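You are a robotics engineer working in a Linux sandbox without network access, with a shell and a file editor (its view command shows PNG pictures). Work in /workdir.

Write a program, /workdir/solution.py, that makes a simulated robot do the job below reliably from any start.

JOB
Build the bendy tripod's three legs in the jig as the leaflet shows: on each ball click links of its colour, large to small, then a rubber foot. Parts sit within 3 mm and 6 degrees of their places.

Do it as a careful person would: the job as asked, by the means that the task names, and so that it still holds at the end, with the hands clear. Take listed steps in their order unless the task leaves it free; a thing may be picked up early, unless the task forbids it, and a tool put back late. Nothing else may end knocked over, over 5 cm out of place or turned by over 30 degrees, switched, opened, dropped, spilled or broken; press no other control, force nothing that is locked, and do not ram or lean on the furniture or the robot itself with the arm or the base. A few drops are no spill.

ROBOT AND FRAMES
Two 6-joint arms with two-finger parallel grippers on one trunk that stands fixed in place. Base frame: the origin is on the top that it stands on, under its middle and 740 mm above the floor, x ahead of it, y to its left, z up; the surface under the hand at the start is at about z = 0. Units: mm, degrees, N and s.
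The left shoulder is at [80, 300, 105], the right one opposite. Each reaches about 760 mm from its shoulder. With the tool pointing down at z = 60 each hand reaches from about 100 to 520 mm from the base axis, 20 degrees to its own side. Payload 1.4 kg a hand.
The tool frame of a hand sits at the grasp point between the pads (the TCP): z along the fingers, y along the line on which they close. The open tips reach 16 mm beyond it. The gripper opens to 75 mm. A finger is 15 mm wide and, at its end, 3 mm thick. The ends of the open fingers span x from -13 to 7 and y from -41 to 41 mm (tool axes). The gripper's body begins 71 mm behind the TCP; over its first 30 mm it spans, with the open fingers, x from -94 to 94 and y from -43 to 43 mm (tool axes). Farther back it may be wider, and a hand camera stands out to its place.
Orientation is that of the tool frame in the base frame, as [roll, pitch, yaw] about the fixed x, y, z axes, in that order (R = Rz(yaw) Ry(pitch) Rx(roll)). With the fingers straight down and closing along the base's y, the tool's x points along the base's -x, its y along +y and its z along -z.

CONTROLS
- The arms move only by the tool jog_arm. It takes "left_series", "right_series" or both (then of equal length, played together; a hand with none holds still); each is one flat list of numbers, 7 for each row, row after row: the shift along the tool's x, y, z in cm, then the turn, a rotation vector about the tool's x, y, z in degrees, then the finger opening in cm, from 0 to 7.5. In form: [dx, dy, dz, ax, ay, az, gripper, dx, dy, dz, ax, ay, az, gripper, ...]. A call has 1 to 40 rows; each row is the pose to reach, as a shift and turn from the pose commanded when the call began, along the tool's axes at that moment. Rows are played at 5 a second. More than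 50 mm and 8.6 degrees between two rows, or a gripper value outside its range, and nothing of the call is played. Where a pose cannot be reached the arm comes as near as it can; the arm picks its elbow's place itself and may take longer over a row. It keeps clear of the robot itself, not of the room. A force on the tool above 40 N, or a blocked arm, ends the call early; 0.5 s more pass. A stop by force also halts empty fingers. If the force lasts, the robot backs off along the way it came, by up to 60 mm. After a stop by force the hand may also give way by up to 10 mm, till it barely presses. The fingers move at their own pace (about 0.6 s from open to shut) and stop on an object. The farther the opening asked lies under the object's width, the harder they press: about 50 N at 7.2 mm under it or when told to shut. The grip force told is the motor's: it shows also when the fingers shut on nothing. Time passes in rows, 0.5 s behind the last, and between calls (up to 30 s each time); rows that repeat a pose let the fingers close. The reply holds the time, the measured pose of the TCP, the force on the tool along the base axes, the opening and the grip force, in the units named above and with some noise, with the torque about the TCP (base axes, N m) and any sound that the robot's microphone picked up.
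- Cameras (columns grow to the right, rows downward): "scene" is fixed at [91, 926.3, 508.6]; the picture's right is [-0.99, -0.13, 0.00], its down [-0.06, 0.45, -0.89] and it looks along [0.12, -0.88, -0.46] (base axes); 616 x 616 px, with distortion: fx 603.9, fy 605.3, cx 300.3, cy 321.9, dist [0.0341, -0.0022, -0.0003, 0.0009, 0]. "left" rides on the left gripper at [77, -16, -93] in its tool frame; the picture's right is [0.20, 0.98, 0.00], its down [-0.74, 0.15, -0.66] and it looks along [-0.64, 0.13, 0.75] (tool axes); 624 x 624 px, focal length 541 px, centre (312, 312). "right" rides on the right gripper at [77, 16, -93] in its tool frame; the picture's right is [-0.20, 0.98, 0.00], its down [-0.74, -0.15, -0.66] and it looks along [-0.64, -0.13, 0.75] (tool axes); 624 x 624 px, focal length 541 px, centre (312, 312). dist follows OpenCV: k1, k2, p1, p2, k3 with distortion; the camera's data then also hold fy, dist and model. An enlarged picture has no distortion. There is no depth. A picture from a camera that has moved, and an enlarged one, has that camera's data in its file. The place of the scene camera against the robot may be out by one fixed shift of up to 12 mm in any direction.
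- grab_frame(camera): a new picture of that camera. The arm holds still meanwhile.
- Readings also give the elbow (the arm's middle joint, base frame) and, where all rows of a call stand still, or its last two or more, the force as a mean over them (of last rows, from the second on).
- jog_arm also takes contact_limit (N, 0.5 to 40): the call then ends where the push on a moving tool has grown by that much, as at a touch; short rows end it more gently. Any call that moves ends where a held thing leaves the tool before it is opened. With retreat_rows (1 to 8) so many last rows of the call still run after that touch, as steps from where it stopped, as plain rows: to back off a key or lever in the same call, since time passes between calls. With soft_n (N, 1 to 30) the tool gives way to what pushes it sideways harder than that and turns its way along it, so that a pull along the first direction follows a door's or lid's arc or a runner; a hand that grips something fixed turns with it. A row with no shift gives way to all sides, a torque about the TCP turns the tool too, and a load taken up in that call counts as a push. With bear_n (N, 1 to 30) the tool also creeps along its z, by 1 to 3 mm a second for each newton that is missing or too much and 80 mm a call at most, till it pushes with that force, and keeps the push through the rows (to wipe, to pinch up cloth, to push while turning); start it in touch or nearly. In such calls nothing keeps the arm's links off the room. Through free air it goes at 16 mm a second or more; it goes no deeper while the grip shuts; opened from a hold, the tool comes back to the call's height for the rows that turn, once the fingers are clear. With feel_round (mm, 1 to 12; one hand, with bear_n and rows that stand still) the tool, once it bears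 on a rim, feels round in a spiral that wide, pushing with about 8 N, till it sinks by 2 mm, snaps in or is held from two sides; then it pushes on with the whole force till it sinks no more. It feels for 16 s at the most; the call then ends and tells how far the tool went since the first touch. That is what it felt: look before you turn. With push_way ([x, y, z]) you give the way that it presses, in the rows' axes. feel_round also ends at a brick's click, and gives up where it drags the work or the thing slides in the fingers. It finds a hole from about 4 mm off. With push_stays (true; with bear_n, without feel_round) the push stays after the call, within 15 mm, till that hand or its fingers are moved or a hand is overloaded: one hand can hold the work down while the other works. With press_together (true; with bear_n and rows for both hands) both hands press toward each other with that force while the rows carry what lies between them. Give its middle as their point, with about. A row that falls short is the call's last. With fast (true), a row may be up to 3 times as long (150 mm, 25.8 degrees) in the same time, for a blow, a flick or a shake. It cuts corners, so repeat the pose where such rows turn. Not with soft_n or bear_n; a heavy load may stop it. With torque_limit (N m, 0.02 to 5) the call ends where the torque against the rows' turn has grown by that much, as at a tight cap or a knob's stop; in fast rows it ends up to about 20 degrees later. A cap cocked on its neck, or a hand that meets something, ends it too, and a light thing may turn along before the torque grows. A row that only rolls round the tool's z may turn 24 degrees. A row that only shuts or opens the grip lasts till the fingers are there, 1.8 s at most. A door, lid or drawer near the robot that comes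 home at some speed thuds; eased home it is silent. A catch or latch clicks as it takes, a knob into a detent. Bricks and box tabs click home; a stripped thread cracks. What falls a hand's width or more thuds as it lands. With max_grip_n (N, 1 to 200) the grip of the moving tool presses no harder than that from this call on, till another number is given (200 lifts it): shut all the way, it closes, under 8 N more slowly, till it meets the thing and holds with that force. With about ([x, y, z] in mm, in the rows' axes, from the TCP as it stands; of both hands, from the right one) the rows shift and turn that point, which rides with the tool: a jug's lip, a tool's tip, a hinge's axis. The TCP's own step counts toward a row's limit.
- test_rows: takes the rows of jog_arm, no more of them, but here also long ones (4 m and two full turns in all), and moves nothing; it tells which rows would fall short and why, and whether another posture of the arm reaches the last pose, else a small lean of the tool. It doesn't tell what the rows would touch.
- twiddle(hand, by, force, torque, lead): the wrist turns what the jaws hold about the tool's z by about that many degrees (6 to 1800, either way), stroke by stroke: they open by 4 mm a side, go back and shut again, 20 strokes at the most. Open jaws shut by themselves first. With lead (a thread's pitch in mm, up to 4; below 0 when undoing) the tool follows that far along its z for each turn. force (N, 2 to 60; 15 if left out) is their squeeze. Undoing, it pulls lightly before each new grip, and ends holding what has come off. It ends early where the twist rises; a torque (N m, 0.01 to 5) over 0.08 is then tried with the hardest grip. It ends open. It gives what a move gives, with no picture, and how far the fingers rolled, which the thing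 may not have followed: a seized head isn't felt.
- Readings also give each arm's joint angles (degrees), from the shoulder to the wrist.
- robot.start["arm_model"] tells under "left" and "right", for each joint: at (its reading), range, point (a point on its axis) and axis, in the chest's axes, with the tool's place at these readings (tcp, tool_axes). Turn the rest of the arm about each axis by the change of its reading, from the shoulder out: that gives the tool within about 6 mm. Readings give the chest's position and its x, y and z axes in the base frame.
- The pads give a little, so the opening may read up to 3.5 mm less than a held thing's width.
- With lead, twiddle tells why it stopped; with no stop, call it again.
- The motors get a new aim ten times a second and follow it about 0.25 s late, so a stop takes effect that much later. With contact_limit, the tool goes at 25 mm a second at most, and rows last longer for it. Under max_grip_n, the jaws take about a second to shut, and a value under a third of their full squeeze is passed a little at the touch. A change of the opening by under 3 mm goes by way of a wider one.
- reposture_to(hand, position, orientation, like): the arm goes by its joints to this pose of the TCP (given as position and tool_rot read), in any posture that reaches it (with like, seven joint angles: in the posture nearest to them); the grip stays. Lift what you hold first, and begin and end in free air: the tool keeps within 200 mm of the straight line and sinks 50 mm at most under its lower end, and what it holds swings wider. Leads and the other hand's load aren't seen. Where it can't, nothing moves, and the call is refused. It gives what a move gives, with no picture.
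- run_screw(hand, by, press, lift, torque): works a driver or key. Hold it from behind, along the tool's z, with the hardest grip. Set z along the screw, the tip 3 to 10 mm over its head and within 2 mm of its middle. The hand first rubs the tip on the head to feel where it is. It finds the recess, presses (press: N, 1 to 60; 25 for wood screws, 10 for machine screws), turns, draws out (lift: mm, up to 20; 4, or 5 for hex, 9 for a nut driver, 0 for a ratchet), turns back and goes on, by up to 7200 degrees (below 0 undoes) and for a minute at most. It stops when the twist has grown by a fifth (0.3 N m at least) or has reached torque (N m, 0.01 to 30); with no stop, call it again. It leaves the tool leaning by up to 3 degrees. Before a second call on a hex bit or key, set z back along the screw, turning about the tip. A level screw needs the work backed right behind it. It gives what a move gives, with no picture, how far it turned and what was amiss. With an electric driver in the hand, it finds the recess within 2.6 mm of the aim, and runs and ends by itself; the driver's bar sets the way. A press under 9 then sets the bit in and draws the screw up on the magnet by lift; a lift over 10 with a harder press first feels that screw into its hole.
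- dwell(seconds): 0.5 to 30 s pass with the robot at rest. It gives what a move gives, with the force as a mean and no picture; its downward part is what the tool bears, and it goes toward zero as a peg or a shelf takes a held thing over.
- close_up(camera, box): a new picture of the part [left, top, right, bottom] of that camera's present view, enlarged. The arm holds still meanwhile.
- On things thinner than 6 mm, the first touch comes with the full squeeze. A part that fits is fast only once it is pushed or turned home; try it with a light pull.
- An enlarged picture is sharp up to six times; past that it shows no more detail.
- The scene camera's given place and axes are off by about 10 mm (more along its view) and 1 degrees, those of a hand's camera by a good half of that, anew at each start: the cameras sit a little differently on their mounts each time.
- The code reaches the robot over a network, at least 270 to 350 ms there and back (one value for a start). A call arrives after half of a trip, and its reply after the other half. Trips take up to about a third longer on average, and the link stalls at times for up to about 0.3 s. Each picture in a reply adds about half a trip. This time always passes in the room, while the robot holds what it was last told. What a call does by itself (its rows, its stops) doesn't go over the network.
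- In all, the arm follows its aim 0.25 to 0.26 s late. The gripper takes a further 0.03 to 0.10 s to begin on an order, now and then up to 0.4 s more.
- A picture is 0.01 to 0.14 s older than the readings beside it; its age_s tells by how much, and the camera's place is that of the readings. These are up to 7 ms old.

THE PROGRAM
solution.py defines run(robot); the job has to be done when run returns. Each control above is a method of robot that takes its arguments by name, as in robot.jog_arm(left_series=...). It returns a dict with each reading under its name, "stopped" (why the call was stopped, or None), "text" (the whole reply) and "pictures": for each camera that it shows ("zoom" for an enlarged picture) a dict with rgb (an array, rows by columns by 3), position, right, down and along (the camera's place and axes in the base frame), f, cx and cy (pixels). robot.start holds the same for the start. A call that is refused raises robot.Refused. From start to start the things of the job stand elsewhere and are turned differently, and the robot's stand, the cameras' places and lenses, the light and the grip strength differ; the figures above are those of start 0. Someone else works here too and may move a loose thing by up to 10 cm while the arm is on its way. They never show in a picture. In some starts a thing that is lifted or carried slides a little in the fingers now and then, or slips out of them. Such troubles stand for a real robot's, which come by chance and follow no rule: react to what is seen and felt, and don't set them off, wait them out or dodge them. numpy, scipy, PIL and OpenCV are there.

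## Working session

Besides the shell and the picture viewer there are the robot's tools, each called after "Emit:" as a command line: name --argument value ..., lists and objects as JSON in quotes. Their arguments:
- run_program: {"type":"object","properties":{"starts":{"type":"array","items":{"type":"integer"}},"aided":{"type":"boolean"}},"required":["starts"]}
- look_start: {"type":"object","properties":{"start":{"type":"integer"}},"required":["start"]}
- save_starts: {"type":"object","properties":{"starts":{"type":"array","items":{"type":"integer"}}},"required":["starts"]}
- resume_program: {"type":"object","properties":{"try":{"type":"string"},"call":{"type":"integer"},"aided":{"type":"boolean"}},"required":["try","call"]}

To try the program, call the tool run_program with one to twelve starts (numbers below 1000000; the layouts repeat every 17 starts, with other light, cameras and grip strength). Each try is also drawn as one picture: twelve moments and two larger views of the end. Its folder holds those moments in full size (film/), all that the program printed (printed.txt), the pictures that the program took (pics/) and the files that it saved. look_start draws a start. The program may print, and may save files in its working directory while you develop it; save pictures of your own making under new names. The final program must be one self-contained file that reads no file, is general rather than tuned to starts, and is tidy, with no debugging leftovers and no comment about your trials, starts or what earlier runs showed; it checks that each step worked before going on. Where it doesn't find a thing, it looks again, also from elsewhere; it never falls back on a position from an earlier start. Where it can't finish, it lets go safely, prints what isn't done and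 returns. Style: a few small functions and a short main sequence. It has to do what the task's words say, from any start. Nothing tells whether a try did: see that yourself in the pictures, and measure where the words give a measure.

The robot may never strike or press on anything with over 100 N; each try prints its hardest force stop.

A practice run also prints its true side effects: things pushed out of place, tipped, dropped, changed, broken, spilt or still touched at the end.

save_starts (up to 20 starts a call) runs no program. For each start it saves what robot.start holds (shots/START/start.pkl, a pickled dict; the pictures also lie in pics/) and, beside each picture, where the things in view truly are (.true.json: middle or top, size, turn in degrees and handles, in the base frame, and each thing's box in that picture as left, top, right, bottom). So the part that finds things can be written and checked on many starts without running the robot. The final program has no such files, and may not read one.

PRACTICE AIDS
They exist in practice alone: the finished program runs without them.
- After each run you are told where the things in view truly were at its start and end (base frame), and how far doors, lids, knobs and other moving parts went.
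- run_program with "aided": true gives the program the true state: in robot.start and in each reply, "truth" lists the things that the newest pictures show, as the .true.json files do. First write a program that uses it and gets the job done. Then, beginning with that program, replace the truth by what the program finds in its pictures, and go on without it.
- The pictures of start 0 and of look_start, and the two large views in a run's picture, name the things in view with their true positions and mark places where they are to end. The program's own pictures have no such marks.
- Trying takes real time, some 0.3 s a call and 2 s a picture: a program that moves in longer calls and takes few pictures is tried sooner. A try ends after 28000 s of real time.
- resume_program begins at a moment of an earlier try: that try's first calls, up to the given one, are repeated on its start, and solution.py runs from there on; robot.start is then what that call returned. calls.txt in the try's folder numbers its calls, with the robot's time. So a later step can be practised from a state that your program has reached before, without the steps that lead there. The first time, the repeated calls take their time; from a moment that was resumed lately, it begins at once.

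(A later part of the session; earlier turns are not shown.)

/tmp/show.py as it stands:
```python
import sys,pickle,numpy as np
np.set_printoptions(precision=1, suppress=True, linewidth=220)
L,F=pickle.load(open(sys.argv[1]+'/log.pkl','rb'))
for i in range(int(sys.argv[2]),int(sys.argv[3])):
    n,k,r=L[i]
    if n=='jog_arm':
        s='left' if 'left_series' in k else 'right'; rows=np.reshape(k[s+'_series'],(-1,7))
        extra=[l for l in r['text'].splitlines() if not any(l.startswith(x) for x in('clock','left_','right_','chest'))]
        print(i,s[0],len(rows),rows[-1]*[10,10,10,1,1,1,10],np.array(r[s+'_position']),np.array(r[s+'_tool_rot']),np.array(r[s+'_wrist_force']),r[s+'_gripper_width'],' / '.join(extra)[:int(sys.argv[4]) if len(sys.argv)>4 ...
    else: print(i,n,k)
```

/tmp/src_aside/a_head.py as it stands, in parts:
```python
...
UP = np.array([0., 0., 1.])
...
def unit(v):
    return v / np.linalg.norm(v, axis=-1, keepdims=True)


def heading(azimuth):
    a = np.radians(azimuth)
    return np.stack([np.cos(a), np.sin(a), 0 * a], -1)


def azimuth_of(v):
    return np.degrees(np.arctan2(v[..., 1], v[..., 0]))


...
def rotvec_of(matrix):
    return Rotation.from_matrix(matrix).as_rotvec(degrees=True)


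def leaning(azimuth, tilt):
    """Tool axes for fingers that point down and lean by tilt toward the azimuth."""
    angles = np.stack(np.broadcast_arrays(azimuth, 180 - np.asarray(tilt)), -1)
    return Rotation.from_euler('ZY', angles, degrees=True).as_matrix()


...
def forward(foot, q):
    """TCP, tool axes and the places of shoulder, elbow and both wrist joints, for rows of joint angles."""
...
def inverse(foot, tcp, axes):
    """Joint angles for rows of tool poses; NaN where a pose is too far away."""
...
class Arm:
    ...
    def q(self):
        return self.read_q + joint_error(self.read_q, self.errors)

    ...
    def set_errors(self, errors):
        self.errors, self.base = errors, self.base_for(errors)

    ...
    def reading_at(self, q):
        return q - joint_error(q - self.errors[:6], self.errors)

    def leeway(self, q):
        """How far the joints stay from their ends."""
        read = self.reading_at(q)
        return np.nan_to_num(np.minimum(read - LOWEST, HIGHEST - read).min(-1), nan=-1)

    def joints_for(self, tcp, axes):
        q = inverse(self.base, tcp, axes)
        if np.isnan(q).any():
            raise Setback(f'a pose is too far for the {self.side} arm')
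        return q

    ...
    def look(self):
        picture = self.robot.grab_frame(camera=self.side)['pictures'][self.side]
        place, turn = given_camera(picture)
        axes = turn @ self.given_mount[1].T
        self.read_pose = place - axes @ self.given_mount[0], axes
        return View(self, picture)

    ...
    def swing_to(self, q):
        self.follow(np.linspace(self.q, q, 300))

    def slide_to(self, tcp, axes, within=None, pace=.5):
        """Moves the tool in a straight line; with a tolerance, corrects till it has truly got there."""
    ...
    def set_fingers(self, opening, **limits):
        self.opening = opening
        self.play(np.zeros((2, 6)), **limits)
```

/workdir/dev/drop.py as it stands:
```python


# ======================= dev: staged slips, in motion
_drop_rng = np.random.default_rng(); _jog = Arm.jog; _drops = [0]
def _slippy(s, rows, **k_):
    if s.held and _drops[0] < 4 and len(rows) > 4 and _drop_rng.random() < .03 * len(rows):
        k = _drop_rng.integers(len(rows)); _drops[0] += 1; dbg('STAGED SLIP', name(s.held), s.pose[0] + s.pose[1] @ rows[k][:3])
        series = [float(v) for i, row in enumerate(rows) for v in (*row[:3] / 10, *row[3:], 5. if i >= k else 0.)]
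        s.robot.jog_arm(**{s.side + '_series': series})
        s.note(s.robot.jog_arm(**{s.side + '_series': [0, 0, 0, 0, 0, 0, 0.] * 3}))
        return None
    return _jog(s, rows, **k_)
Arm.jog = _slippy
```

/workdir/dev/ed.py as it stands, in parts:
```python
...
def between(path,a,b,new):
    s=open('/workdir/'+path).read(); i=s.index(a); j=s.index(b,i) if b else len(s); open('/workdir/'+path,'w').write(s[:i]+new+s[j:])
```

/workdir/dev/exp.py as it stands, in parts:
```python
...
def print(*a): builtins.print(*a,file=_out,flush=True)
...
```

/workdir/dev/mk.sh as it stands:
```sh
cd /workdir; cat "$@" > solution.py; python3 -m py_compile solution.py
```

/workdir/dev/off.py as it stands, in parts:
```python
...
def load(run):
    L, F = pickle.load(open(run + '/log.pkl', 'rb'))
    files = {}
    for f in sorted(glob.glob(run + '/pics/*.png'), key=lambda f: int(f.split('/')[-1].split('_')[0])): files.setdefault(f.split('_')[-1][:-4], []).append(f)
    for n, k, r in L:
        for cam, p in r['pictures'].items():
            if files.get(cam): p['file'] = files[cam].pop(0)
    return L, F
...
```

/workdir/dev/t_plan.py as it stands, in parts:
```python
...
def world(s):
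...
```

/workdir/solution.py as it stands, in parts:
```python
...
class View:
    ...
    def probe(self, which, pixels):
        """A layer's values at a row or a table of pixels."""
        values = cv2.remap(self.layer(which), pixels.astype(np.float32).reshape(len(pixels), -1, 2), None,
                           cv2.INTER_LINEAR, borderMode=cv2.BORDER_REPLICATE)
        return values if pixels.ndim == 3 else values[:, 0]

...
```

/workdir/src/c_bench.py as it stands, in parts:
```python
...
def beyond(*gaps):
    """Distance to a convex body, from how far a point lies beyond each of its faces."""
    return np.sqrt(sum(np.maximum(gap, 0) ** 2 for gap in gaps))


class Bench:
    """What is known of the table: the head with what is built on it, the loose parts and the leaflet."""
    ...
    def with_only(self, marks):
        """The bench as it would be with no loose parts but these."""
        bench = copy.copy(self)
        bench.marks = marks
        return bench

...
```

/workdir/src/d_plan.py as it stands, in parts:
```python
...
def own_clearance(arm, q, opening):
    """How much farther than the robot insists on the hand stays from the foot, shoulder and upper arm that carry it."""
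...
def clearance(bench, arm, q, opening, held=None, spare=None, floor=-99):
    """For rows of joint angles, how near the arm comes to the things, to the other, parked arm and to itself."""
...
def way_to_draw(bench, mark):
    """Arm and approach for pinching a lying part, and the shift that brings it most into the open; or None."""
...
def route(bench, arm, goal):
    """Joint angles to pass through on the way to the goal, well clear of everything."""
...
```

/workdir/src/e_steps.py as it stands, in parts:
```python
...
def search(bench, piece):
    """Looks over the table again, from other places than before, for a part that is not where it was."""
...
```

```bash
cd /workdir; cat dev/t_probe6.py dev/p_post.py | cut -c1-250
```

```text
import sys; sys.path.insert(0,'/workdir/dev'); from t_plan import *
from scipy.optimize import least_squares
D=pickle.load(open('/tmp/D.pkl','rb')); foot=np.array([60,300,0.]); b=world(1); a=b.arms[0]
def prep(kind):
    P=np.array([d[0] for d in D[kind]]); A=np.array([d[1] for d in D[kind]]); q=g['inverse'](foot,P,A); return P,A,q,g['forward'](foot,q)[2]
def seg(x,a,b):
    d=b-a; t=np.clip(((x-a)*d).sum(-1)/(d*d).sum(-1),0,1); return np.linalg.norm(x-a-t[...,None]*d,axis=-1)
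S=g['hand_spheres'](a,46,None); S=S[~((S[:,3]>0)&(S[:,3]<18)&(S[:,2]<-100))|True]
P,A,q,J=prep('own'); H=P[:,None]+S[:,:3]@A.transpose(0,2,1); sh,el=J[0][:,None],J[1][:,None]
d=np.stack([seg(H,foot,foot+60*UP),np.linalg.norm(H-sh,axis=2),seg(H,sh,el)],-1)-S[:,3,None]
cam=(S[:,2]<-100)&(S[:,0]>-20); mot=S[:,3]==31; grp=[~cam&~mot,cam,mot]
f=lambda x:np.stack([(d[:,m]-x[:3]-e).min((1,2)) for m,e in zip(grp,(0,x[3],x[4]))],1)
r=least_squares(lambda x:f(x).min(1),[45,55,45,0,0],loss='soft_l1',f_scale=2); o=f(r.x)
print(r.x,np.percentile(o.min(1),[0,1,5,50,95,99,100]),np.bincount(o.argmin(1)))
P,A,q,J=prep('post'); H=P[:,None]+S[:,:3]@A.transpose(0,2,1); Lk=g['link_spheres'](q,J); H=np.hstack([H,Lk]); R=np.r_[S[:,3],[42]*Lk.shape[1]]
rho=np.hypot(H[...,0],H[...,1])
def f(x): return np.stack([g['beyond'](rho-x[0],H[...,2]-x[1])-R-10,seg(H,np.array([x[2],0,80]),np.array([x[3],x[4],400]))-x[5]-R],-1)
r=least_squares(lambda x:f(x).min((1,2)),[45,70,0,-100,0,30],loss='soft_l1',f_scale=2); o=f(r.x)
print(r.x,np.percentile(o.min((1,2)),[0,1,5,50,95,99,100]),np.bincount(o.min(1).argmin(1)))
m=o.min((1,2))
for i in np.argsort(-abs(m))[:10]: print(m[i].round(),P[i],np.round(D['post'][i][2:]),q[i])


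def run(robot):
    bench = Bench(robot); arm = bench.arms[1]; out = open('probe.txt', 'w')
    for a in bench.arms:
        a.slide_to(a.foot + 180 * heading(a.q[0]) + 225 * UP, leaning(a.q[0], 22), pace=1); a.swing_to(a.parked)
    arm.set_errors(np.zeros(19))
    ax = leaning(110, 30); arm.swing_to(arm.joints_for(np.array([150., -110, 190]), leaning(70, 25)))
    arm.opening = 42; arm.set_fingers(42); arm.look()
    def test(poses, opening):
        tcp, now = arm.read_pose
        series = [float(v) for p, a in poses for v in (*((p - tcp) @ now / 10), *rotvec_of(now.T @ a), opening / 10)]
        return robot.test_rows(right_series=series)['text']
    for where, az, tilt, opening in ((-65, 136, 45, 42), (-65, 136, 45, 24), (-65, 125, 38, 42), (-45, 135, 38, 42), (-45, 135, 38, 24), (-45, 135, 45, 42), (-20, 150, 45, 42), (-20, 130, 45, 42), (-65, 115, 27, 42), (-65, 115, 32, 42)):
        axes = leaning(az, tilt); R = np.arange(100, 39, -4.)
        P = [around(r * heading(where) + 12 * UP, axes) for r in R]
        text = test([(P[0] + 120 * UP + (30, 0, 0), axes), (P[0] + 50 * UP, axes)] + [(p, axes) for p in P], opening)
        own = own_clearance(arm, inverse(arm.base, np.array(P), np.array([axes] * len(P))), opening).min(1)
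        print(where, az, tilt, opening, 'own', own[[0, 6, 12]].round(), text[:700].replace('\n', ' | '), file=out, flush=True)
```

```bash
cd /workdir; cat > dev/p_plate.py <<'E'


def run(robot):
    import pickle, re
    bench = Bench(robot); rng = np.random.default_rng(1); out = []
    for a in bench.arms:
        a.slide_to(a.foot + 180 * heading(a.q[0]) + 225 * UP, leaning(a.q[0], 22), pace=1); a.swing_to(a.parked)
        a.set_errors(np.zeros(19))
    for which, count in (('other', 260), ('own', 200)):
        arm = bench.arms[which == 'other']
        if which == 'other': arm.swing_to(arm.joints_for(np.array([200., 60, 190]), leaning(70, 25)))
        else: bench.arms[1].swing_to(bench.arms[1].parked); arm.swing_to(arm.joints_for(np.array([290., 240, 150]), leaning(-15, 0)))
        arm.look(); n = 0
        while n < count:
            opening = rng.choice([0, 36, 46, 70]); z = rng.uniform(10, 20)
            if which == 'other':
                goal = np.array([60, rng.choice([210, rng.uniform(190, 290)]), z]); way = heading(rng.uniform(-110, 10) if goal[1] == 210 else rng.uniform(-50, 0))
                axes = leaning(rng.uniform(0, 180), rng.choice([12, 22, 32, 38, 45])); R = np.arange(130, 0, -4.)
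            else:
                goal = np.array([60, 300, z]); way = heading(rng.uniform(-90, 10))
                axes = leaning(azimuth_of(way) + rng.uniform(-115, 115), rng.choice([-50, -40, -32, -22, -12, 0, 22, 45])); R = np.arange(230, 70, -5.)
            P = goal + R[:, None] * way; P = np.vstack([P[0] + 60 * UP, P])
            lee = arm.leeway(inverse(arm.foot, P, np.array([axes] * len(P))))
            if lee[:10].min() <= 0: continue
            if (lee <= 0).any(): P = P[:np.argmax(lee <= 0)]
            tcp, now = arm.read_pose; n += 1
            series = [float(v) for p in P for v in (*((p - tcp) @ now / 10), *rotvec_of(now.T @ axes), opening / 10)]
            out.append((which, P, axes, opening, robot.test_rows(**{arm.side + '_series': series})['text']))
    pickle.dump(out, open('probe.pkl', 'wb'))
E
sh dev/mk.sh src/[a-z]_*.py dev/p_plate.py
```

```text
(no output)
```

Emit:
run_program --starts '[1]' --aided true

```text
start 1: the program ran to its end; ended at 205 s after 469 calls; force stops 0; side effects: none; picture: runs/038_start1/film.png
truly, at the start (base frame, mm): large orange link middle [320.0, 295.0, 27.0], turned -158.0 degrees; medium orange link middle [341.0, -268.0, 25.0], turned -100.0 degrees; small orange link middle [175.0, -81.0, 22.0], turned -15.0 degrees; rubber foot middle [340.0, -177.0, 15.0], turned -78.0 degrees; large teal link middle [174.0, -389.0, 27.0], turned -66.0 degrees; medium teal link middle [250.0, 79.0, 25.0], turned -116.0 degrees; small teal link middle [183.0, -200.0, 22.0], turned -129.0 degrees; rubber foot middle [200.0, 297.0, 15.0], turned -160.0 degrees; large white link middle [116.0, 35.0, 27.0], turned -31.0 degrees; medium white link middle [386.0, 42.0, 25.0], turned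 163.0 degrees; small white link middle [276.0, -160.0, 22.0], turned -116.0 degrees; rubber foot middle [279.0, 154.0, 15.0], turned 170.0 degrees; leaflet middle [557.0, -29.0, 133.0], turned -88.0 degrees; bendy tripod head middle [279.0, -20.0, 46.0], turned -90.0 degrees
truly, at the end (base frame, mm): large orange link middle [320.0, 295.0, 27.0], turned -158.0 degrees; medium orange link middle [341.0, -268.0, 25.0], turned -100.0 degrees; small orange link middle [175.0, -81.0, 22.0], turned -15.0 degrees; rubber foot middle [340.0, -177.0, 15.0], turned -78.0 degrees; large teal link middle [174.0, -389.0, 27.0], turned -66.0 degrees; medium teal link middle [250.0, 79.0, 25.0], turned -116.0 degrees; small teal link middle [183.0, -200.0, 22.0], turned -129.0 degrees; rubber foot middle [200.0, 297.0, 15.0], turned -160.0 degrees; large white link middle [116.0, 35.0, 27.0], turned -31.0 degrees; medium white link middle [386.0, 42.0, 25.0], turned 163.0 degrees; small white link middle [276.0, -160.0, 22.0], turned -116.0 degrees; rubber foot middle [279.0, 154.0, 15.0], turned 170.0 degrees; bendy tripod head middle [279.0, -20.0, 46.0], turned -90.0 degrees; leaflet middle [557.0, -29.0, 133.0], turned -88.0 degrees
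```

```bash
cd /workdir; cp keep/final2.py solution.py; python3 - <<'E'
import pickle,glob
D=pickle.load(open(glob.glob('runs/038*/probe.pkl')[0],'rb'))
for d in D[:2]+D[300:302]: print(d[0],d[3],len(d[1]),d[4][:420].replace('\n',' | '))
E
```

```text
other 36 34 right hand would fall short: row 8, 9, 10, 11, 12, 13, 14, 15, 16, 17, 18, 19, 20, 21, 22, 23, 24, 25, 26, 27, 28, 29, 30, 31, 32, 33, 34 (row 8: the arm would meet the robot's body; short by 3.0 mm and 0.0 degrees; no clear posture reaches the last pose from here)
other 36 34 right hand would fall short: row 20, 21, 22, 23, 24, 25, 26, 27, 28, 29, 30, 31, 32, 33, 34 (row 20: the arm would meet the other arm; short by 7.0 mm and 0.0 degrees; no clear posture reaches the last pose from here)
own 46 33 left hand would fall short: row 26, 27, 28, 29, 30, 31, 32, 33 (row 26: the arm would meet the robot's body; short by 8.0 mm and 0.0 degrees; no clear posture reaches the last pose from here; it does with the tool turned by [2.0, 30.0, 0.0] degrees about the base axes)
own 46 20 left hand would fall short: row 1, 2, 3, 4, 5, 6, 7, 8, 9, 10, 11, 12, 13, 14, 15, 16, 17, 18, 19, 20 (row 1: the arm would meet the robot's body; short by 73.0 mm and 40.0 degrees; no clear posture reaches the last pose from here)
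```

```bash
cd /workdir; export OMP_NUM_THREADS=1; cat > dev/t_plate.py <<'E'
import sys; sys.path.insert(0,'/workdir/dev'); from t_plan import *
from scipy.optimize import least_squares
from collections import Counter
D=pickle.load(open(glob.glob('runs/038*/probe.pkl')[0],'rb')); B=[]; C=Counter()
for which,P,A,op,text in D:
    m=re.search(r'\(row (\d+): ([^;]*); short by ([\d.]+) mm',text)
    if not m or int(m[1])<3: C[which,'skip']+=1; continue
    i=int(m[1])-1; step=np.linalg.norm(P[i]-P[i-1]); C[which,m[2][-14:]]+=1
    B.append((which,m[2][-4:],(P[i]+P[i-1])/2,A,op))
print(C)
b=world(1)
for a in b.arms: a.set_errors(np.zeros(19))
def seg(x,a,b):
    d=b-a; t=np.clip(((x-a)*d).sum(-1)/(d*d).sum(-1),0,1); return np.linalg.norm(x-a-t[...,None]*d,axis=-1)
if __name__=='__main__':
  for which,why in (('other','body'),('other',' arm'),('own','body')):
    S=[x for x in B if x[:2]==(which,why)]; arm=b.arms[which=='other']
    out=[]
    for _,_,p,A,op in S:
        q=g['inverse'](arm.foot,p[None],A[None]); H=g['hand_spheres'](arm,op,None); W=p+H[:,:3]@A.T
        d=seg(W,np.array([60,210,0.]),np.array([60,390,0.]))-H[:,3]; k=d.argmin()
        out.append((g['own_clearance'](arm,q,op).min(),g['clearance'](b.with_only([]),arm,q,op)[0],d[k],*W[k],*H[k,:3],op))
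    o=np.array(out); print(which,why,len(o)); print(np.percentile(o[:,:3],[0,10,25,50,75,90,100],axis=0).T)
    if (which,why)==('other','body'): print(o[np.argsort(o[:,4])][::7,2:].round())
E
python3 dev/t_plate.py
```

```text
Counter({('other', "e robot's body"): 179, ('own', "e robot's body"): 167, ('other', 'skip'): 58, ('own', 'skip'): 33, ('other', ' the other arm'): 23})
other body 179
[[163.9 173.9 183.3 193.9 202.2 208.  212. ]
 [-42.  -14.8  -6.7   1.9  10.3  19.   33.7]
 [ 17.5  34.1  42.3  55.9  66.1  75.9  90.4]]
[[  71.   69.  123.   22.   89.   18. -105.   36.]
 [  65.   27.  148.   46.   89.   18. -105.   46.]
 [  58.   75.  157.   18.    6.   28.    0.   46.]
 [  51.   68.  160.    7.   -7.  -21.   16.   36.]
 [  85.  114.  163.   45.    6.   18.  -42.    0.]
 [  51.   60.  168.   29.  -27.   42.   -8.   70.]
 [  81.  123.  171.   33.    6.   12.  -20.    0.]
 [  64.   96.  173.   37.  -33.  -28.  -14.   36.]
 [  35.   72.  177.    1.   -7.   38.   16.   70.]
 [  59.  105.  178.   20.  -20.  -24.    0.   36.]
 [  49.   97.  180.   12.   -7.    3.   16.    0.]
 [  45.   96.  182.    1.   -7.   -3.   16.    0.]
 [  38.   86.  184.    8.   -7.   26.   16.   46.]
 [  29.   46.  187.    9.  -13.   23.    8.   46.]
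 [  33.   82.  187.    8.   -7.   38.   16.   70.]
 [  66.  110.  189.   37.  -33.   32.  -14.   46.]
 [  84.  140.  191.   19.  -20.    6.    0.    0.]
 [  48.  103.  194.   11.  -13.   39.    8.   70.]
 [  37.   95.  195.    1.   -7.  -23.   16.   46.]
 [  68.  125.  197.   13.    6.   24.    0.   36.]
 [  42.  101.  200.    4.   -7.   38.   16.   70.]
 [  32.   89.  204.   12.   -7.   38.   16.   70.]
 [  67.  120.  207.   30.    6.   37.  -27.   46.]
 [  59.  111.  211.   29.    6.   47.  -20.   70.]
 [  37.   97.  218.    4.   -7.    3.   16.    0.]
 [  60.  119.  233.   12.   -7.   26.   16.   46.]]
other  arm 23
[[166.6 169.4 172.8 180.6 187.  193.9 202.4]
 [-23.6 -22.4 -20.5 -17.3 -12.9  -6.6   0.5]
 [ 19.5  33.   43.4  56.9  66.2  73.8  93.1]]
own body 167
[[-29.8 -12.4  -4.1   1.4   6.7  21.1  50.5]
 [-28.8 -16.7  -5.5   1.5   6.1  18.1  51.5]
 [ 18.6  40.8  51.   68.2  83.4  98.5 127.3]]
```

```bash
cd /workdir; export OMP_NUM_THREADS=1; cat > dev/t_plate2.py <<'E'
import sys; sys.path.insert(0,'/workdir/dev'); from t_plate import *
S=[x for x in B if x[:2]==('other','body')]; P=np.array([x[2] for x in S]); A=np.array([x[3] for x in S]); O=np.array([x[4] for x in S],float)
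def box(W,x): return g['beyond'](abs(W[...,0]-x[0])-x[1],abs(W[...,1]-300)-x[2],W[...,2]-x[3])
def f(x,fixed):
    out=[]
    for k in range(2):
        fx,fy,fz,r=x[4+4*k:8+4*k]
        out.append(np.min([box(P+np.einsum('nij,nj->ni',A,np.stack([fx+0*O,s*((0 if fixed is None else O/2 if fixed==0 else 0*O)+fy),fz+0*O],1)),x)-r for s in(-1,1)],0))
    out.append(box(P+A@np.array([x[12],19,x[13]]),x)-x[14])
    out.append(g['beyond'](np.hypot(*(P+A@np.array([81,19,-110]))[:,:2].T)-x[15]))
    return np.array(out)
for fixed in (0,1):
  best=None
  for seed in range(25):
    rng=np.random.default_rng(seed); x0=np.array([60,20,100,20,-3,10+30*fixed,0,25,-3,30+30*fixed,-62,30,81,-110,35,55.]); x1=x0+rng.normal(0,8,16)
    r=least_squares(lambda x:np.r_[f(x,fixed).min(0),(x-x0)/30],x1,loss='soft_l1',f_scale=1.5)
    if best is None or r.cost<best.cost: best=r
  o=f(best.x,fixed); print('fixed',fixed,round(best.cost),best.x.round(),np.percentile(o.min(0),[0,2,10,50,90,98,100]),np.bincount(o.argmin(0)))
E
python3 dev/t_plate2.py
```

```text
Counter({('other', "e robot's body"): 179, ('own', "e robot's body"): 167, ('other', 'skip'): 58, ('own', 'skip'): 33, ('other', ' the other arm'): 23})
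fixed 0 3 [  99.   60.  147.   24.   -8.   28.    2.    0.   -3.   30.  -62.   30.   76. -119.   23.   55.] [-0. -0. -0. -0. -0.  0.  0.] [177   0   2]
fixed 1 3 [  78.   41.  126.   44.  -31.   46.    2.    0.   12.   62.  -31.    0.   76. -122.   19.   55.] [-0. -0. -0. -0. -0.  0.  0.] [102  75   2]
```

```bash
cd /workdir; export OMP_NUM_THREADS=1; python3 - <<'E'
s=open('dev/t_plate2.py').read()
s=s.replace("def box(W,x): return g['beyond'](abs(W[...,0]-x[0])-x[1],abs(W[...,1]-300)-x[2],W[...,2]-x[3])","def box(W,x):\n    G=np.array([abs(W[...,0]-x[0])-x[1],abs(W[...,1]-300)-x[2],W[...,2]-x[3]]); return g['beyond'](*G)+np.minimum(G.max(0),0)")
s=s.replace("out.append(g['beyond'](np.hypot(*(P+A@np.array([81,19,-110]))[:,:2].T)-x[15]))","out.append(np.hypot(*(P+A@np.array([81,19,-110]))[:,:2].T)-x[15])")
open('dev/t_plate2.py','w').write(s)
E
python3 dev/t_plate2.py | tail -2
```

```text
fixed 0 407 [  70.   49.  148.    1.   16.    1.   14.   -5.  -35.   52.  -67.   87.   76. -107.   38.   50.] [-6.8 -5.9 -3.7 -0.   3.6  5.8  6.8] [ 62 113   4]
fixed 1 155 [  60.    1.   75.   43.  -36.   44.  -29.   51.   -1.   51.  -56.   55.   77. -105.   51.   63.] [-4.  -2.8 -1.9  0.1  1.9  3.7  6.9] [116  59   1   3]
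```

```bash
cd /workdir; python3 - <<'E'
s=open('dev/p_plate.py').read()
s=s.replace("opening = rng.choice([0, 36, 46, 70]); z","opening = (0., 36., 50., 70.)[4 * n // count]; arm.opening == opening or arm.set_fingers(opening); z")
s=s.replace("('other', 260), ('own', 200)","('other', 280), ('own', 320)")
open('dev/p_plate.py','w').write(s)
E
sh dev/mk.sh src/[a-z]_*.py dev/p_plate.py; sed -i "s#runs/038\*#runs/039*#" dev/t_plate.py
```

```text
(no output)
```

Emit:
run_program --starts '[1]' --aided true

```text
start 1: the program ran to its end; ended at 274 s after 617 calls; force stops 0; side effects: none; picture: runs/039_start1/film.png
truly, at the start (base frame, mm): large orange link middle [320.0, 295.0, 27.0], turned -158.0 degrees; medium orange link middle [341.0, -268.0, 25.0], turned -100.0 degrees; small orange link middle [175.0, -81.0, 22.0], turned -15.0 degrees; rubber foot middle [340.0, -177.0, 15.0], turned -78.0 degrees; large teal link middle [174.0, -389.0, 27.0], turned -66.0 degrees; medium teal link middle [250.0, 79.0, 25.0], turned -116.0 degrees; small teal link middle [183.0, -200.0, 22.0], turned -129.0 degrees; rubber foot middle [200.0, 297.0, 15.0], turned -160.0 degrees; large white link middle [116.0, 35.0, 27.0], turned -31.0 degrees; medium white link middle [386.0, 42.0, 25.0], turned 163.0 degrees; small white link middle [276.0, -160.0, 22.0], turned -116.0 degrees; rubber foot middle [279.0, 154.0, 15.0], turned 170.0 degrees; leaflet middle [557.0, -29.0, 133.0], turned -88.0 degrees; bendy tripod head middle [279.0, -20.0, 46.0], turned -90.0 degrees
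truly, at the end (base frame, mm): large orange link middle [320.0, 295.0, 27.0], turned -158.0 degrees; medium orange link middle [341.0, -268.0, 25.0], turned -100.0 degrees; small orange link middle [175.0, -81.0, 22.0], turned -15.0 degrees; rubber foot middle [340.0, -177.0, 15.0], turned -78.0 degrees; large teal link middle [174.0, -389.0, 27.0], turned -66.0 degrees; medium teal link middle [250.0, 79.0, 25.0], turned -116.0 degrees; small teal link middle [183.0, -200.0, 22.0], turned -129.0 degrees; rubber foot middle [200.0, 297.0, 15.0], turned -160.0 degrees; large white link middle [116.0, 35.0, 27.0], turned -31.0 degrees; medium white link middle [386.0, 42.0, 25.0], turned 163.0 degrees; small white link middle [276.0, -160.0, 22.0], turned -116.0 degrees; rubber foot middle [279.0, 154.0, 15.0], turned 170.0 degrees; bendy tripod head middle [279.0, -20.0, 46.0], turned -90.0 degrees; leaflet middle [557.0, -29.0, 133.0], turned -88.0 degrees
```

```bash
cd /workdir; export OMP_NUM_THREADS=1; cp keep/final2.py solution.py; python3 dev/t_plate2.py
```

```text
Counter({('own', "e robot's body"): 270, ('other', "e robot's body"): 194, ('other', 'skip'): 52, ('own', 'skip'): 50, ('other', ' the other arm'): 34})
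fixed 0 268 [  58.    3.   73.   38.  -38.    5.  -32.   55.   -1.   14.  -54.   55.   81. -110.   35.   61.] [-19.8  -4.7  -2.5  -0.    2.4   5.   10.6] [131  57   0   6]
fixed 1 383 [  62.   65.  133.  -15.    5.   -0.    4.   24.  -22.   92.  -40.   74.   91. -107.   47.   42.] [-5.3 -4.8 -3.7  0.   3.6  5.   5.8] [98 92  3  1]
```

```bash
cd /workdir; export OMP_NUM_THREADS=1; ls /tmp/D.pkl; cat > dev/t_plate3.py <<'E'
import sys; sys.path.insert(0,'/workdir/dev'); from t_plate import *
S=[x for x in B if x[1]=='body']; P=np.array([x[2] for x in S]); A=np.array([x[3] for x in S]); O=np.array([x[4] for x in S],float); own=np.array([x[0]=='own' for x in S])
foot=np.array([60,300,0.]); sign=np.where(own,1,-1); q=g['inverse'](foot,P,A); _,_,(sh,el,wr,cr)=g['forward'](foot,np.nan_to_num(q))
def f(x):
    one=np.ones(len(P)); H=[(x[4*k]*one,s*(O/2+x[4*k+1]),x[4*k+2]*one,x[4*k+3]) for k in range(2) for s in(-1,1)]+[(x[8]*one,-19*sign,x[9]*one,x[10]),(x[11]*one,0*one,x[12]*one,x[13])]
    W=np.array([P+np.einsum('nij,nj->ni',A,np.stack(h[:3],1)) for h in H]); R=np.array([h[3] for h in H])[:,None]
    off=np.where(own,0,999)
    return np.array([seg(W,foot+(0,-x[14],x[15]),foot+(0,x[14],x[15]))-x[16],seg(W,foot+x[17]*UP,sh+(x[20]-105)*UP)-x[18]+off,seg(W,sh,el)-x[19]+off,np.hypot(W[...,0],W[...,1])-x[21]])-R
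x0=np.array([-38,5,-32,20,-1,14,-54,20,81,-110,16,-31,-171,60,75,30,36,20,50,43,105,45.]); best=None
for seed in range(20):
    rng=np.random.default_rng(seed); r=least_squares(lambda x:np.r_[f(x).min((0,1)),(x-x0)/15],x0+rng.normal(0,6,len(x0))*(seed>0),loss='soft_l1',f_scale=1.5)
    if best is None or r.cost<best.cost: best=r
o=f(best.x); m=o.min((0,1)); print(round(best.cost),best.x.round())
for k in (own,~own): print(np.percentile(m[k],[0,2,10,50,90,98,100]),np.bincount(o.reshape(-1,len(P)).argmin(0)[k],minlength=24).reshape(4,6).tolist())
old=np.array([g['own_clearance'](b.arms[0],q[i][None],O[i]).min() for i in np.flatnonzero(own)]); print('old',np.percentile(old,[0,2,10,50,90,98,100]))
E
python3 dev/t_plate3.py
```

```text
/tmp/D.pkl
Counter({('own', "e robot's body"): 270, ('other', "e robot's body"): 194, ('other', 'skip'): 52, ('own', 'skip'): 50, ('other', ' the other arm'): 34})
1203 [ -39.    4.  -35.   21.   -1.   10.  -52.   21.   83. -106.   17.  -46. -128.   55.   72.   34.   40.   81.   45.   41.  102.   45.]
[-18.6  -8.8  -3.9  -0.2   5.   11.5  25.1] [[26, 0, 30, 48, 11, 7], [0, 0, 11, 37, 32, 28], [0, 0, 0, 0, 38, 0], [0, 0, 0, 0, 0, 2]]
[-20.1  -4.6  -2.9   0.1   3.    4.3  11.4] [[45, 84, 1, 57, 0, 0], [0, 0, 0, 0, 0, 0], [0, 0, 0, 0, 0, 0], [0, 0, 0, 0, 7, 0]]
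old [-36.4 -28.2 -18.6  -4.8   5.3  23.   51.8]
```

```bash
cd /workdir; export OMP_NUM_THREADS=1; python3 - <<'E'
s=open('dev/t_plate3.py').read()
s=s.replace("S=[x for x in B if x[1]=='body'];","S=[x for x in B if x[1]=='body']; n0=len(S); S+=[('own','body',d[0],d[1],46) for d in pickle.load(open('/tmp/D.pkl','rb'))['own']];")
s=s.replace("for k in (own,~own):","new=np.arange(len(S))<n0\nfor k in (own&new,own&~new,~own):")
s=s.replace("seg(W,foot+x[17]*UP,sh+(x[20]-105)*UP)","seg(W,foot+x[17]*UP,sh)")
open('dev/t_plate3.py','w').write(s)
E
python3 dev/t_plate3.py
```

```text
Counter({('own', "e robot's body"): 270, ('other', "e robot's body"): 194, ('other', 'skip'): 52, ('own', 'skip'): 50, ('other', ' the other arm'): 34})
3280 [ -39.    4.  -34.   25.   -2.   21.  -54.   19.   82. -116.   16.  -51. -129.   56.   70.   32.   37.   22.   27.   46.  110.   43.]
[-19.2 -10.2  -6.7  -1.2   5.2  12.1  24.4] [[20, 0, 34, 46, 5, 6], [0, 0, 0, 0, 0, 0], [0, 0, 19, 43, 75, 20], [0, 0, 0, 0, 0, 2]]
[-10.7  -9.5  -6.2   1.    6.8  16.5  24.7] [[0, 0, 0, 0, 8, 0], [0, 0, 0, 0, 0, 0], [0, 0, 89, 121, 146, 5], [0, 0, 0, 0, 0, 0]]
[-16.6  -5.4  -3.2  -0.1   2.5   4.1   8.4] [[45, 85, 1, 55, 0, 0], [0, 0, 0, 0, 0, 0], [0, 0, 0, 0, 0, 0], [0, 0, 0, 0, 8, 0]]
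old [-36.4 -24.4 -12.3  -1.3   4.   13.2  51.8]
```

```bash
cd /workdir; export OMP_NUM_THREADS=1; cat > /tmp/e.py <<'E'
import sys; sys.path.insert(0,'/workdir/dev'); from ed import *
between('src/d_plan.py','def own_clearance(','def clearance(','''def own_clearance(arm, q, opening):
    """How much farther than the robot insists on the hand stays from the upper arm, the base plates and the post."""
    tcp, axes, (shoulder, elbow, _, _) = forward(arm.foot, arm.reading_at(q))
    spheres = np.array([(82, -19 * arm.sign, -116, 16), (-51, 0, -129, 56)]
                       + [(x, sign * (opening / 2 + y), z, r) for sign in (-1, 1)
                          for x, y, z, r in ((-39, 4, -34, 25), (-2, 21, -54, 19))])
    hand = tcp[:, None] + spheres[:, :3] @ axes.transpose(0, 2, 1)
    x, y, z = np.moveaxis(hand, -1, 0)
    gaps = [np.linalg.norm(hand - np.linspace(shoulder, elbow, 20)[:, :, None], axis=3).min(0) - 46,
            beyond(abs(x - arm.foot[0]), abs(abs(y) - abs(arm.foot[1])) - 70, abs(z - 32)) - 37,
            np.hypot(x, y) - 43]
    return np.min(gaps, 0) - spheres[:, 3]


''')
E
python3 /tmp/e.py; cat > /tmp/r.py <<'E'
import sys; sys.path.insert(0,'/workdir/dev'); from t_plan import *
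from scipy.spatial.transform import Rotation
b=world(1)
for a in b.arms: a.set_errors(np.zeros(19))
D=pickle.load(open('/tmp/D.pkl','rb')); a=b.arms[0]
P=np.array([d[0] for d in D['post']]); A=np.array([d[1] for d in D['post']]); q=g['inverse'](a.foot,P,A); o=g['own_clearance'](a,q,46).min(1)
print('post',len(o),np.percentile(o,[0,2,10,25,50,75,90,98,100]))
# poses at which the robot did stop in real runs, and free ones
st=[];fr=[]
for run in glob.glob('runs/03[347]_*'):
    L,_=pickle.load(open(run+'/log.pkl','rb'))
    for n,k,r in L:
        if n=='jog_arm':
            a=b.arms['right_series' in k]; s=a.side; p=np.array(r[s+'_position']); R=Rotation.from_euler('xyz',r[s+'_tool_rot'],degrees=True).as_matrix()
            if p[2]>120: continue
            c=g['own_clearance'](a,g['inverse'](a.foot,p[None],R[None]),r[s+'_gripper_width']).min()
            (st if "robot's body" in r['text'] else fr).append((c,*p))
st=np.array(st); fr=np.array(fr); print('stopped',len(st),np.percentile(st[:,0],[0,10,25,50,75,90,100])); print(st[st[:,0]>6][::2]); print('free',len(fr),np.nanpercentile(fr[:,0],[0,.1,.5,1,2,5])); print(fr[fr[:,0]<-5][::4][:12])
E
python3 /tmp/r.py
```

```text
post 130 [-76.7 -59.6 -44.  -30.6 -15.6  -3.2   3.9  11.   16.2]
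stopped 61 [-5.9 -2.8  3.5 12.4 40.1 45.  46.2]
[[  16.1  218.3 -269.    28.5]
 [   6.    70.   -50.7   44.7]
 [  44.3  123.2  202.6   75.3]
 [  42.7  122.7  209.4   76.2]
 [  45.   123.5  204.5   76.8]
 [  45.4  123.4  202.6   76.4]
 [  43.9  123.   203.1   75. ]
 [  43.9  123.1  203.7   75.3]
 [  45.2  123.5  198.8   74.7]
 [  46.2  123.1  201.1   76.6]
 [  12.4  110.5  188.    36.2]
 [  13.9  110.2  189.4   33.3]
 [  14.   110.3  189.5   33.6]
 [  13.3  108.7  188.5   38.4]
 [  12.3  111.2  188.5   41.1]
 [  12.5  109.6  189.4   32. ]
 [  13.4  110.4  188.8   38.3]
 [  12.4  112.3  187.8   41.2]
 [  12.4  110.6  191.6   33.4]
 [  10.   110.2  186.9   32. ]
 [  10.   110.2  186.9   32. ]
 [   9.8  110.   187.8   37.7]]
free 5320 [-8.6 -6.3 -2.2  1.2  5.9 15.3]
[[ -6.4  43.1 -50.5  40.5]
 [ -7.1  43.8 -46.3  45. ]]
```

```bash
cd /workdir; export OMP_NUM_THREADS=1; cat > /tmp/r2.py <<'E'
import sys; sys.path.insert(0,'/workdir/dev'); from t_plan import *
from scipy.spatial.transform import Rotation
b=world(1)
for a in b.arms: a.set_errors(np.zeros(19))
for run,i in (('runs/037_start20',146),('runs/037_start31',238),('runs/033_start4',1060)):
    L,_=pickle.load(open(run+'/log.pkl','rb')); r=L[i][2]; a=b.arms[1]
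    print(r['right_joint angles'],r['left_joint angles'],r['right_elbow'],r['right_gripper_width'])
    p=np.array(r['right_position']); R=Rotation.from_euler('xyz',r['right_tool_rot'],degrees=True).as_matrix(); q=g['inverse'](a.foot,p[None],R[None])
    print('  joints',np.array(g['forward'](a.foot,q)[2])[:,0].tolist().__repr__()[:0],np.array(g['forward'](a.foot,q)[2])[:,0].ravel(),'own',g['own_clearance'](a,q,r['right_gripper_width']))
    print('  ',[l for l in r['text'].splitlines() if 'reach' in l][0][60:300])
E
python3 /tmp/r2.py; python3 /tmp/show.py runs/037_start20 135 141 20 | cut -c1-150
```

```text
[78.1, 23.4, 0.0, 98.6, 11.8, 70.3, -20.5] [-35.2, -27.4, 0.0, 100.8, 84.9, 88.3, 0.1] [87.1, -179.2, 347.0] 49.9
  joints  [  64.1 -280.4  105.    85.8 -176.8  346.9  134.7   57.6  267.6  145.7  109.8  216.4] own [[98.2 97.6 70.7 96.1 44.1 58.2]]
   ow 1 (row 1: the arm would meet the robot's body; short by 10.0 mm and 0.0 degrees)
[79.8, 35.9, 0.0, 79.7, 39.7, 68.4, -36.6] [-34.6, -28.8, 0.0, 103.0, 86.5, 93.8, 0.3] [92.6, -127.7, 321.0] 70.9
  joints  [  63.5 -280.3  105.    90.9 -127.5  318.6  134.5  115.4  266.2  140.   145.9  199.1] own [[117.8  74.5  32.1  73.   12.4  53. ]]
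   ow 1 (row 1: the arm would meet the robot's body; short by 8.0 mm and 0.0 degrees)
[24.3, -43.2, 0.0, 155.6, 43.1, 112.3, 39.6] [-35.9, -27.4, 0.0, 101.4, 81.3, 87.8, -0.6] [-86.1, -365.9, 295.4] 42.5
  joints  [  78.3 -291.8  105.   -86.2 -365.5  298.   141.1 -263.6  258.4  169.3 -251.   191.1] own [[16.1 31.3 76.4 39.2 98.6 85.5]]
   ow 1 (row 1: the arm would meet the robot's body; short by 7.0 mm and 0.0 degrees)
135 l 19 [-181.6   28.5    9.9  -41.9  -23.1  104.    75. ] [196.8 390.5 228. ] [-178.2   21.8 -144.5] [0.8 0.1 1.6] 74.7 left joints allow a 
136 r 19 [ 253.6  151.8  -72.2  -54.8   -1.2 -100.9   50. ] [  86.2 -130.8  184. ] [ 179.4   29.8 -101.4] [ 2.4 -1.5  0.6] 49.9 right joints allow a
137 r 10 [-225.9   17.7  232.6  -14.9  -19.3  -22.1   50. ] [123.8 177.1  90. ] [-176.9   48.7  -72. ] [-0.4 -2.4 -0.7] 49.9 right joints allow a
138 r 1 [-3.5 -4.6 -2.7  0.3 -0.3  0.2 50. ] [129.  179.7  96.8] [-176.7   49.3  -72.1] [-0.6 -2.  -1.5] 49.9 right joints allow a
139 grab_frame {'camera': 'right'}
140 r 1 [ 2.8  1.   0.9  0.1  0.3  0.  50. ] [127.9 179.7  96.6] [-176.6   49.2  -72. ] [ 0.8  0.6 -0.6] 49.9 right joints allow a
```

```bash
cd /workdir
python3 - <<'E'
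s=open('dev/p_plate.py').read()
s=s.replace("(('other', 280), ('own', 320))","(('other', 320), ('post', 320))")
s=s.replace("arm = bench.arms[which == 'other']","arm = bench.arms[1]")
a=s.index("        else: bench.arms[1].swing_to"); b=s.index("        arm.look()")
s=s[:a]+"        else: arm.swing_to(arm.joints_for(np.array([190., -80, 170]), leaning(70, 25)))\n"+s[b:]
a=s.index("            if which == 'other':\n                goal"); b=s.index("            P = goal +")
s=s[:a]+"""            axes = leaning(rng.uniform(0, 200), rng.choice([0, 12, 22, 32, 38, 45])); R = np.arange(120, -1, -4.)
            if which == 'other': goal = np.array([rng.uniform(40, 140), rng.uniform(150, 260), z]); way = unit(UP + .6 * heading(rng.uniform(-110, 10)))
            else: a_ = rng.uniform(-120, 60); goal = 20 * heading(a_) + rng.uniform(10, 60) * UP; way = heading(a_ + rng.uniform(-20, 20))
"""+s[b:]
open('dev/p_plate2.py','w').write(s)
E
sh dev/mk.sh src/[a-z]_*.py dev/p_plate2.py
```

```text
(no output)
```

Emit:
run_program --starts '[1]' --aided true

```text
start 1: the program ran to its end; ended at 284 s after 656 calls; force stops 0; side effects: none; picture: runs/040_start1/film.png
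truly, at the start (base frame, mm): large orange link middle [320.0, 295.0, 27.0], turned -158.0 degrees; medium orange link middle [341.0, -268.0, 25.0], turned -100.0 degrees; small orange link middle [175.0, -81.0, 22.0], turned -15.0 degrees; rubber foot middle [340.0, -177.0, 15.0], turned -78.0 degrees; large teal link middle [174.0, -389.0, 27.0], turned -66.0 degrees; medium teal link middle [250.0, 79.0, 25.0], turned -116.0 degrees; small teal link middle [183.0, -200.0, 22.0], turned -129.0 degrees; rubber foot middle [200.0, 297.0, 15.0], turned -160.0 degrees; large white link middle [116.0, 35.0, 27.0], turned -31.0 degrees; medium white link middle [386.0, 42.0, 25.0], turned 163.0 degrees; small white link middle [276.0, -160.0, 22.0], turned -116.0 degrees; rubber foot middle [279.0, 154.0, 15.0], turned 170.0 degrees; leaflet middle [557.0, -29.0, 133.0], turned -88.0 degrees; bendy tripod head middle [279.0, -20.0, 46.0], turned -90.0 degrees
truly, at the end (base frame, mm): large orange link middle [320.0, 295.0, 27.0], turned -158.0 degrees; medium orange link middle [341.0, -268.0, 25.0], turned -100.0 degrees; small orange link middle [175.0, -81.0, 22.0], turned -15.0 degrees; rubber foot middle [340.0, -177.0, 15.0], turned -78.0 degrees; large teal link middle [174.0, -389.0, 27.0], turned -66.0 degrees; medium teal link middle [250.0, 79.0, 25.0], turned -116.0 degrees; small teal link middle [183.0, -200.0, 22.0], turned -129.0 degrees; large white link middle [116.0, 35.0, 27.0], turned -31.0 degrees; medium white link middle [386.0, 42.0, 25.0], turned 163.0 degrees; small white link middle [276.0, -160.0, 22.0], turned -116.0 degrees; rubber foot middle [279.0, 154.0, 15.0], turned 170.0 degrees; bendy tripod head middle [279.0, -20.0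, 46.0], turned -90.0 degrees; leaflet middle [557.0, -29.0, 133.0], turned -88.0 degrees
```

```bash
cd /workdir; export OMP_NUM_THREADS=1; cp keep/final2.py solution.py; sed -i "s#^D=pickle.load(open(glob.glob('runs/039\*/probe.pkl')\[0\],'rb'));#D=[d for f in glob.glob('runs/039*/probe.pkl')+glob.glob('runs/040*/probe.pkl') for d in pickle.load(open(f,'rb'))];#" dev/t_plate.py
cat > dev/t_plate4.py <<'E'
import sys; sys.path.insert(0,'/workdir/dev'); from t_plate import *
S=[x for x in B if x[1]=='body' and x[0]!='own']; P=np.array([x[2] for x in S]); A=np.array([x[3] for x in S]); O=np.array([x[4] for x in S],float); post=np.array([x[0]=='post' for x in S])
def box(*G): G=np.array(G); return g['beyond'](*G)+np.minimum(G.max(0),0)
def f(x):
    one=np.ones(len(P)); H=[(x[4*k]*one,s*(O/2+x[4*k+1]),x[4*k+2]*one,x[4*k+3]) for k in range(3) for s in(-1,1)]+[(x[12]*one,19*one,x[13]*one,x[14])]
    W=np.array([P+np.einsum('nij,nj->ni',A,np.stack(h[:3],1)) for h in H]); R=np.array([h[3] for h in H])[:,None]; X,Y,Z=np.moveaxis(W,-1,0)
    return np.array([box(abs(X-60)-x[15],abs(Y-300)-x[16],Z-x[17])-x[18],box(np.hypot(X,Y)-x[19],Z-x[20])-x[21],seg(W,np.array([x[22],0,80]),np.array([x[23],0,400]))-x[24]])-R
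x0=np.array([-39,4,-34,25,-2,21,-54,19,0,3,5,12,82,-116,16,5,72,35,35,20,60,25,0,-80,25.]); best=None
for seed in range(25):
    rng=np.random.default_rng(seed); r=least_squares(lambda x:np.r_[f(x).min((0,1)),(x-x0)/15],x0+rng.normal(0,7,len(x0))*(seed>0),loss='soft_l1',f_scale=1.5)
    if best is None or r.cost<best.cost: best=r
o=f(best.x); m=o.min((0,1)); print(round(best.cost),best.x.round())
for k in (~post,post): print(np.percentile(m[k],[0,2,10,50,90,98,100]),np.bincount(o.reshape(-1,len(P)).argmin(0)[k],minlength=21).reshape(3,7).tolist())
E
python3 dev/t_plate4.py
```

```text
Counter({('other', "e robot's body"): 374, ('own', "e robot's body"): 270, ('post', "e robot's body"): 262, ('other', 'skip'): 182, ('post', 'skip'): 58, ('own', 'skip'): 50, ('other', ' the other arm'): 44})
2283 [ -50.    3.  -61.   30.   -1.   19.  -55.   11.  -15.    2.   -3.   11.   79. -122.   14.   -2.   70.   46.   42.  100.  113.  -53.   -1. -125.   33.]
[-9.6 -8.3 -3.8 -0.   3.7  6.7 11.1] [[26, 50, 1, 69, 62, 144, 0], [0, 0, 0, 0, 0, 0, 12], [0, 0, 0, 0, 0, 0, 10]]
[-11.3  -8.   -4.7   0.   10.2  24.3  40.1] [[0, 0, 0, 0, 0, 0, 0], [23, 24, 6, 24, 12, 67, 1], [23, 38, 1, 24, 0, 0, 19]]
```

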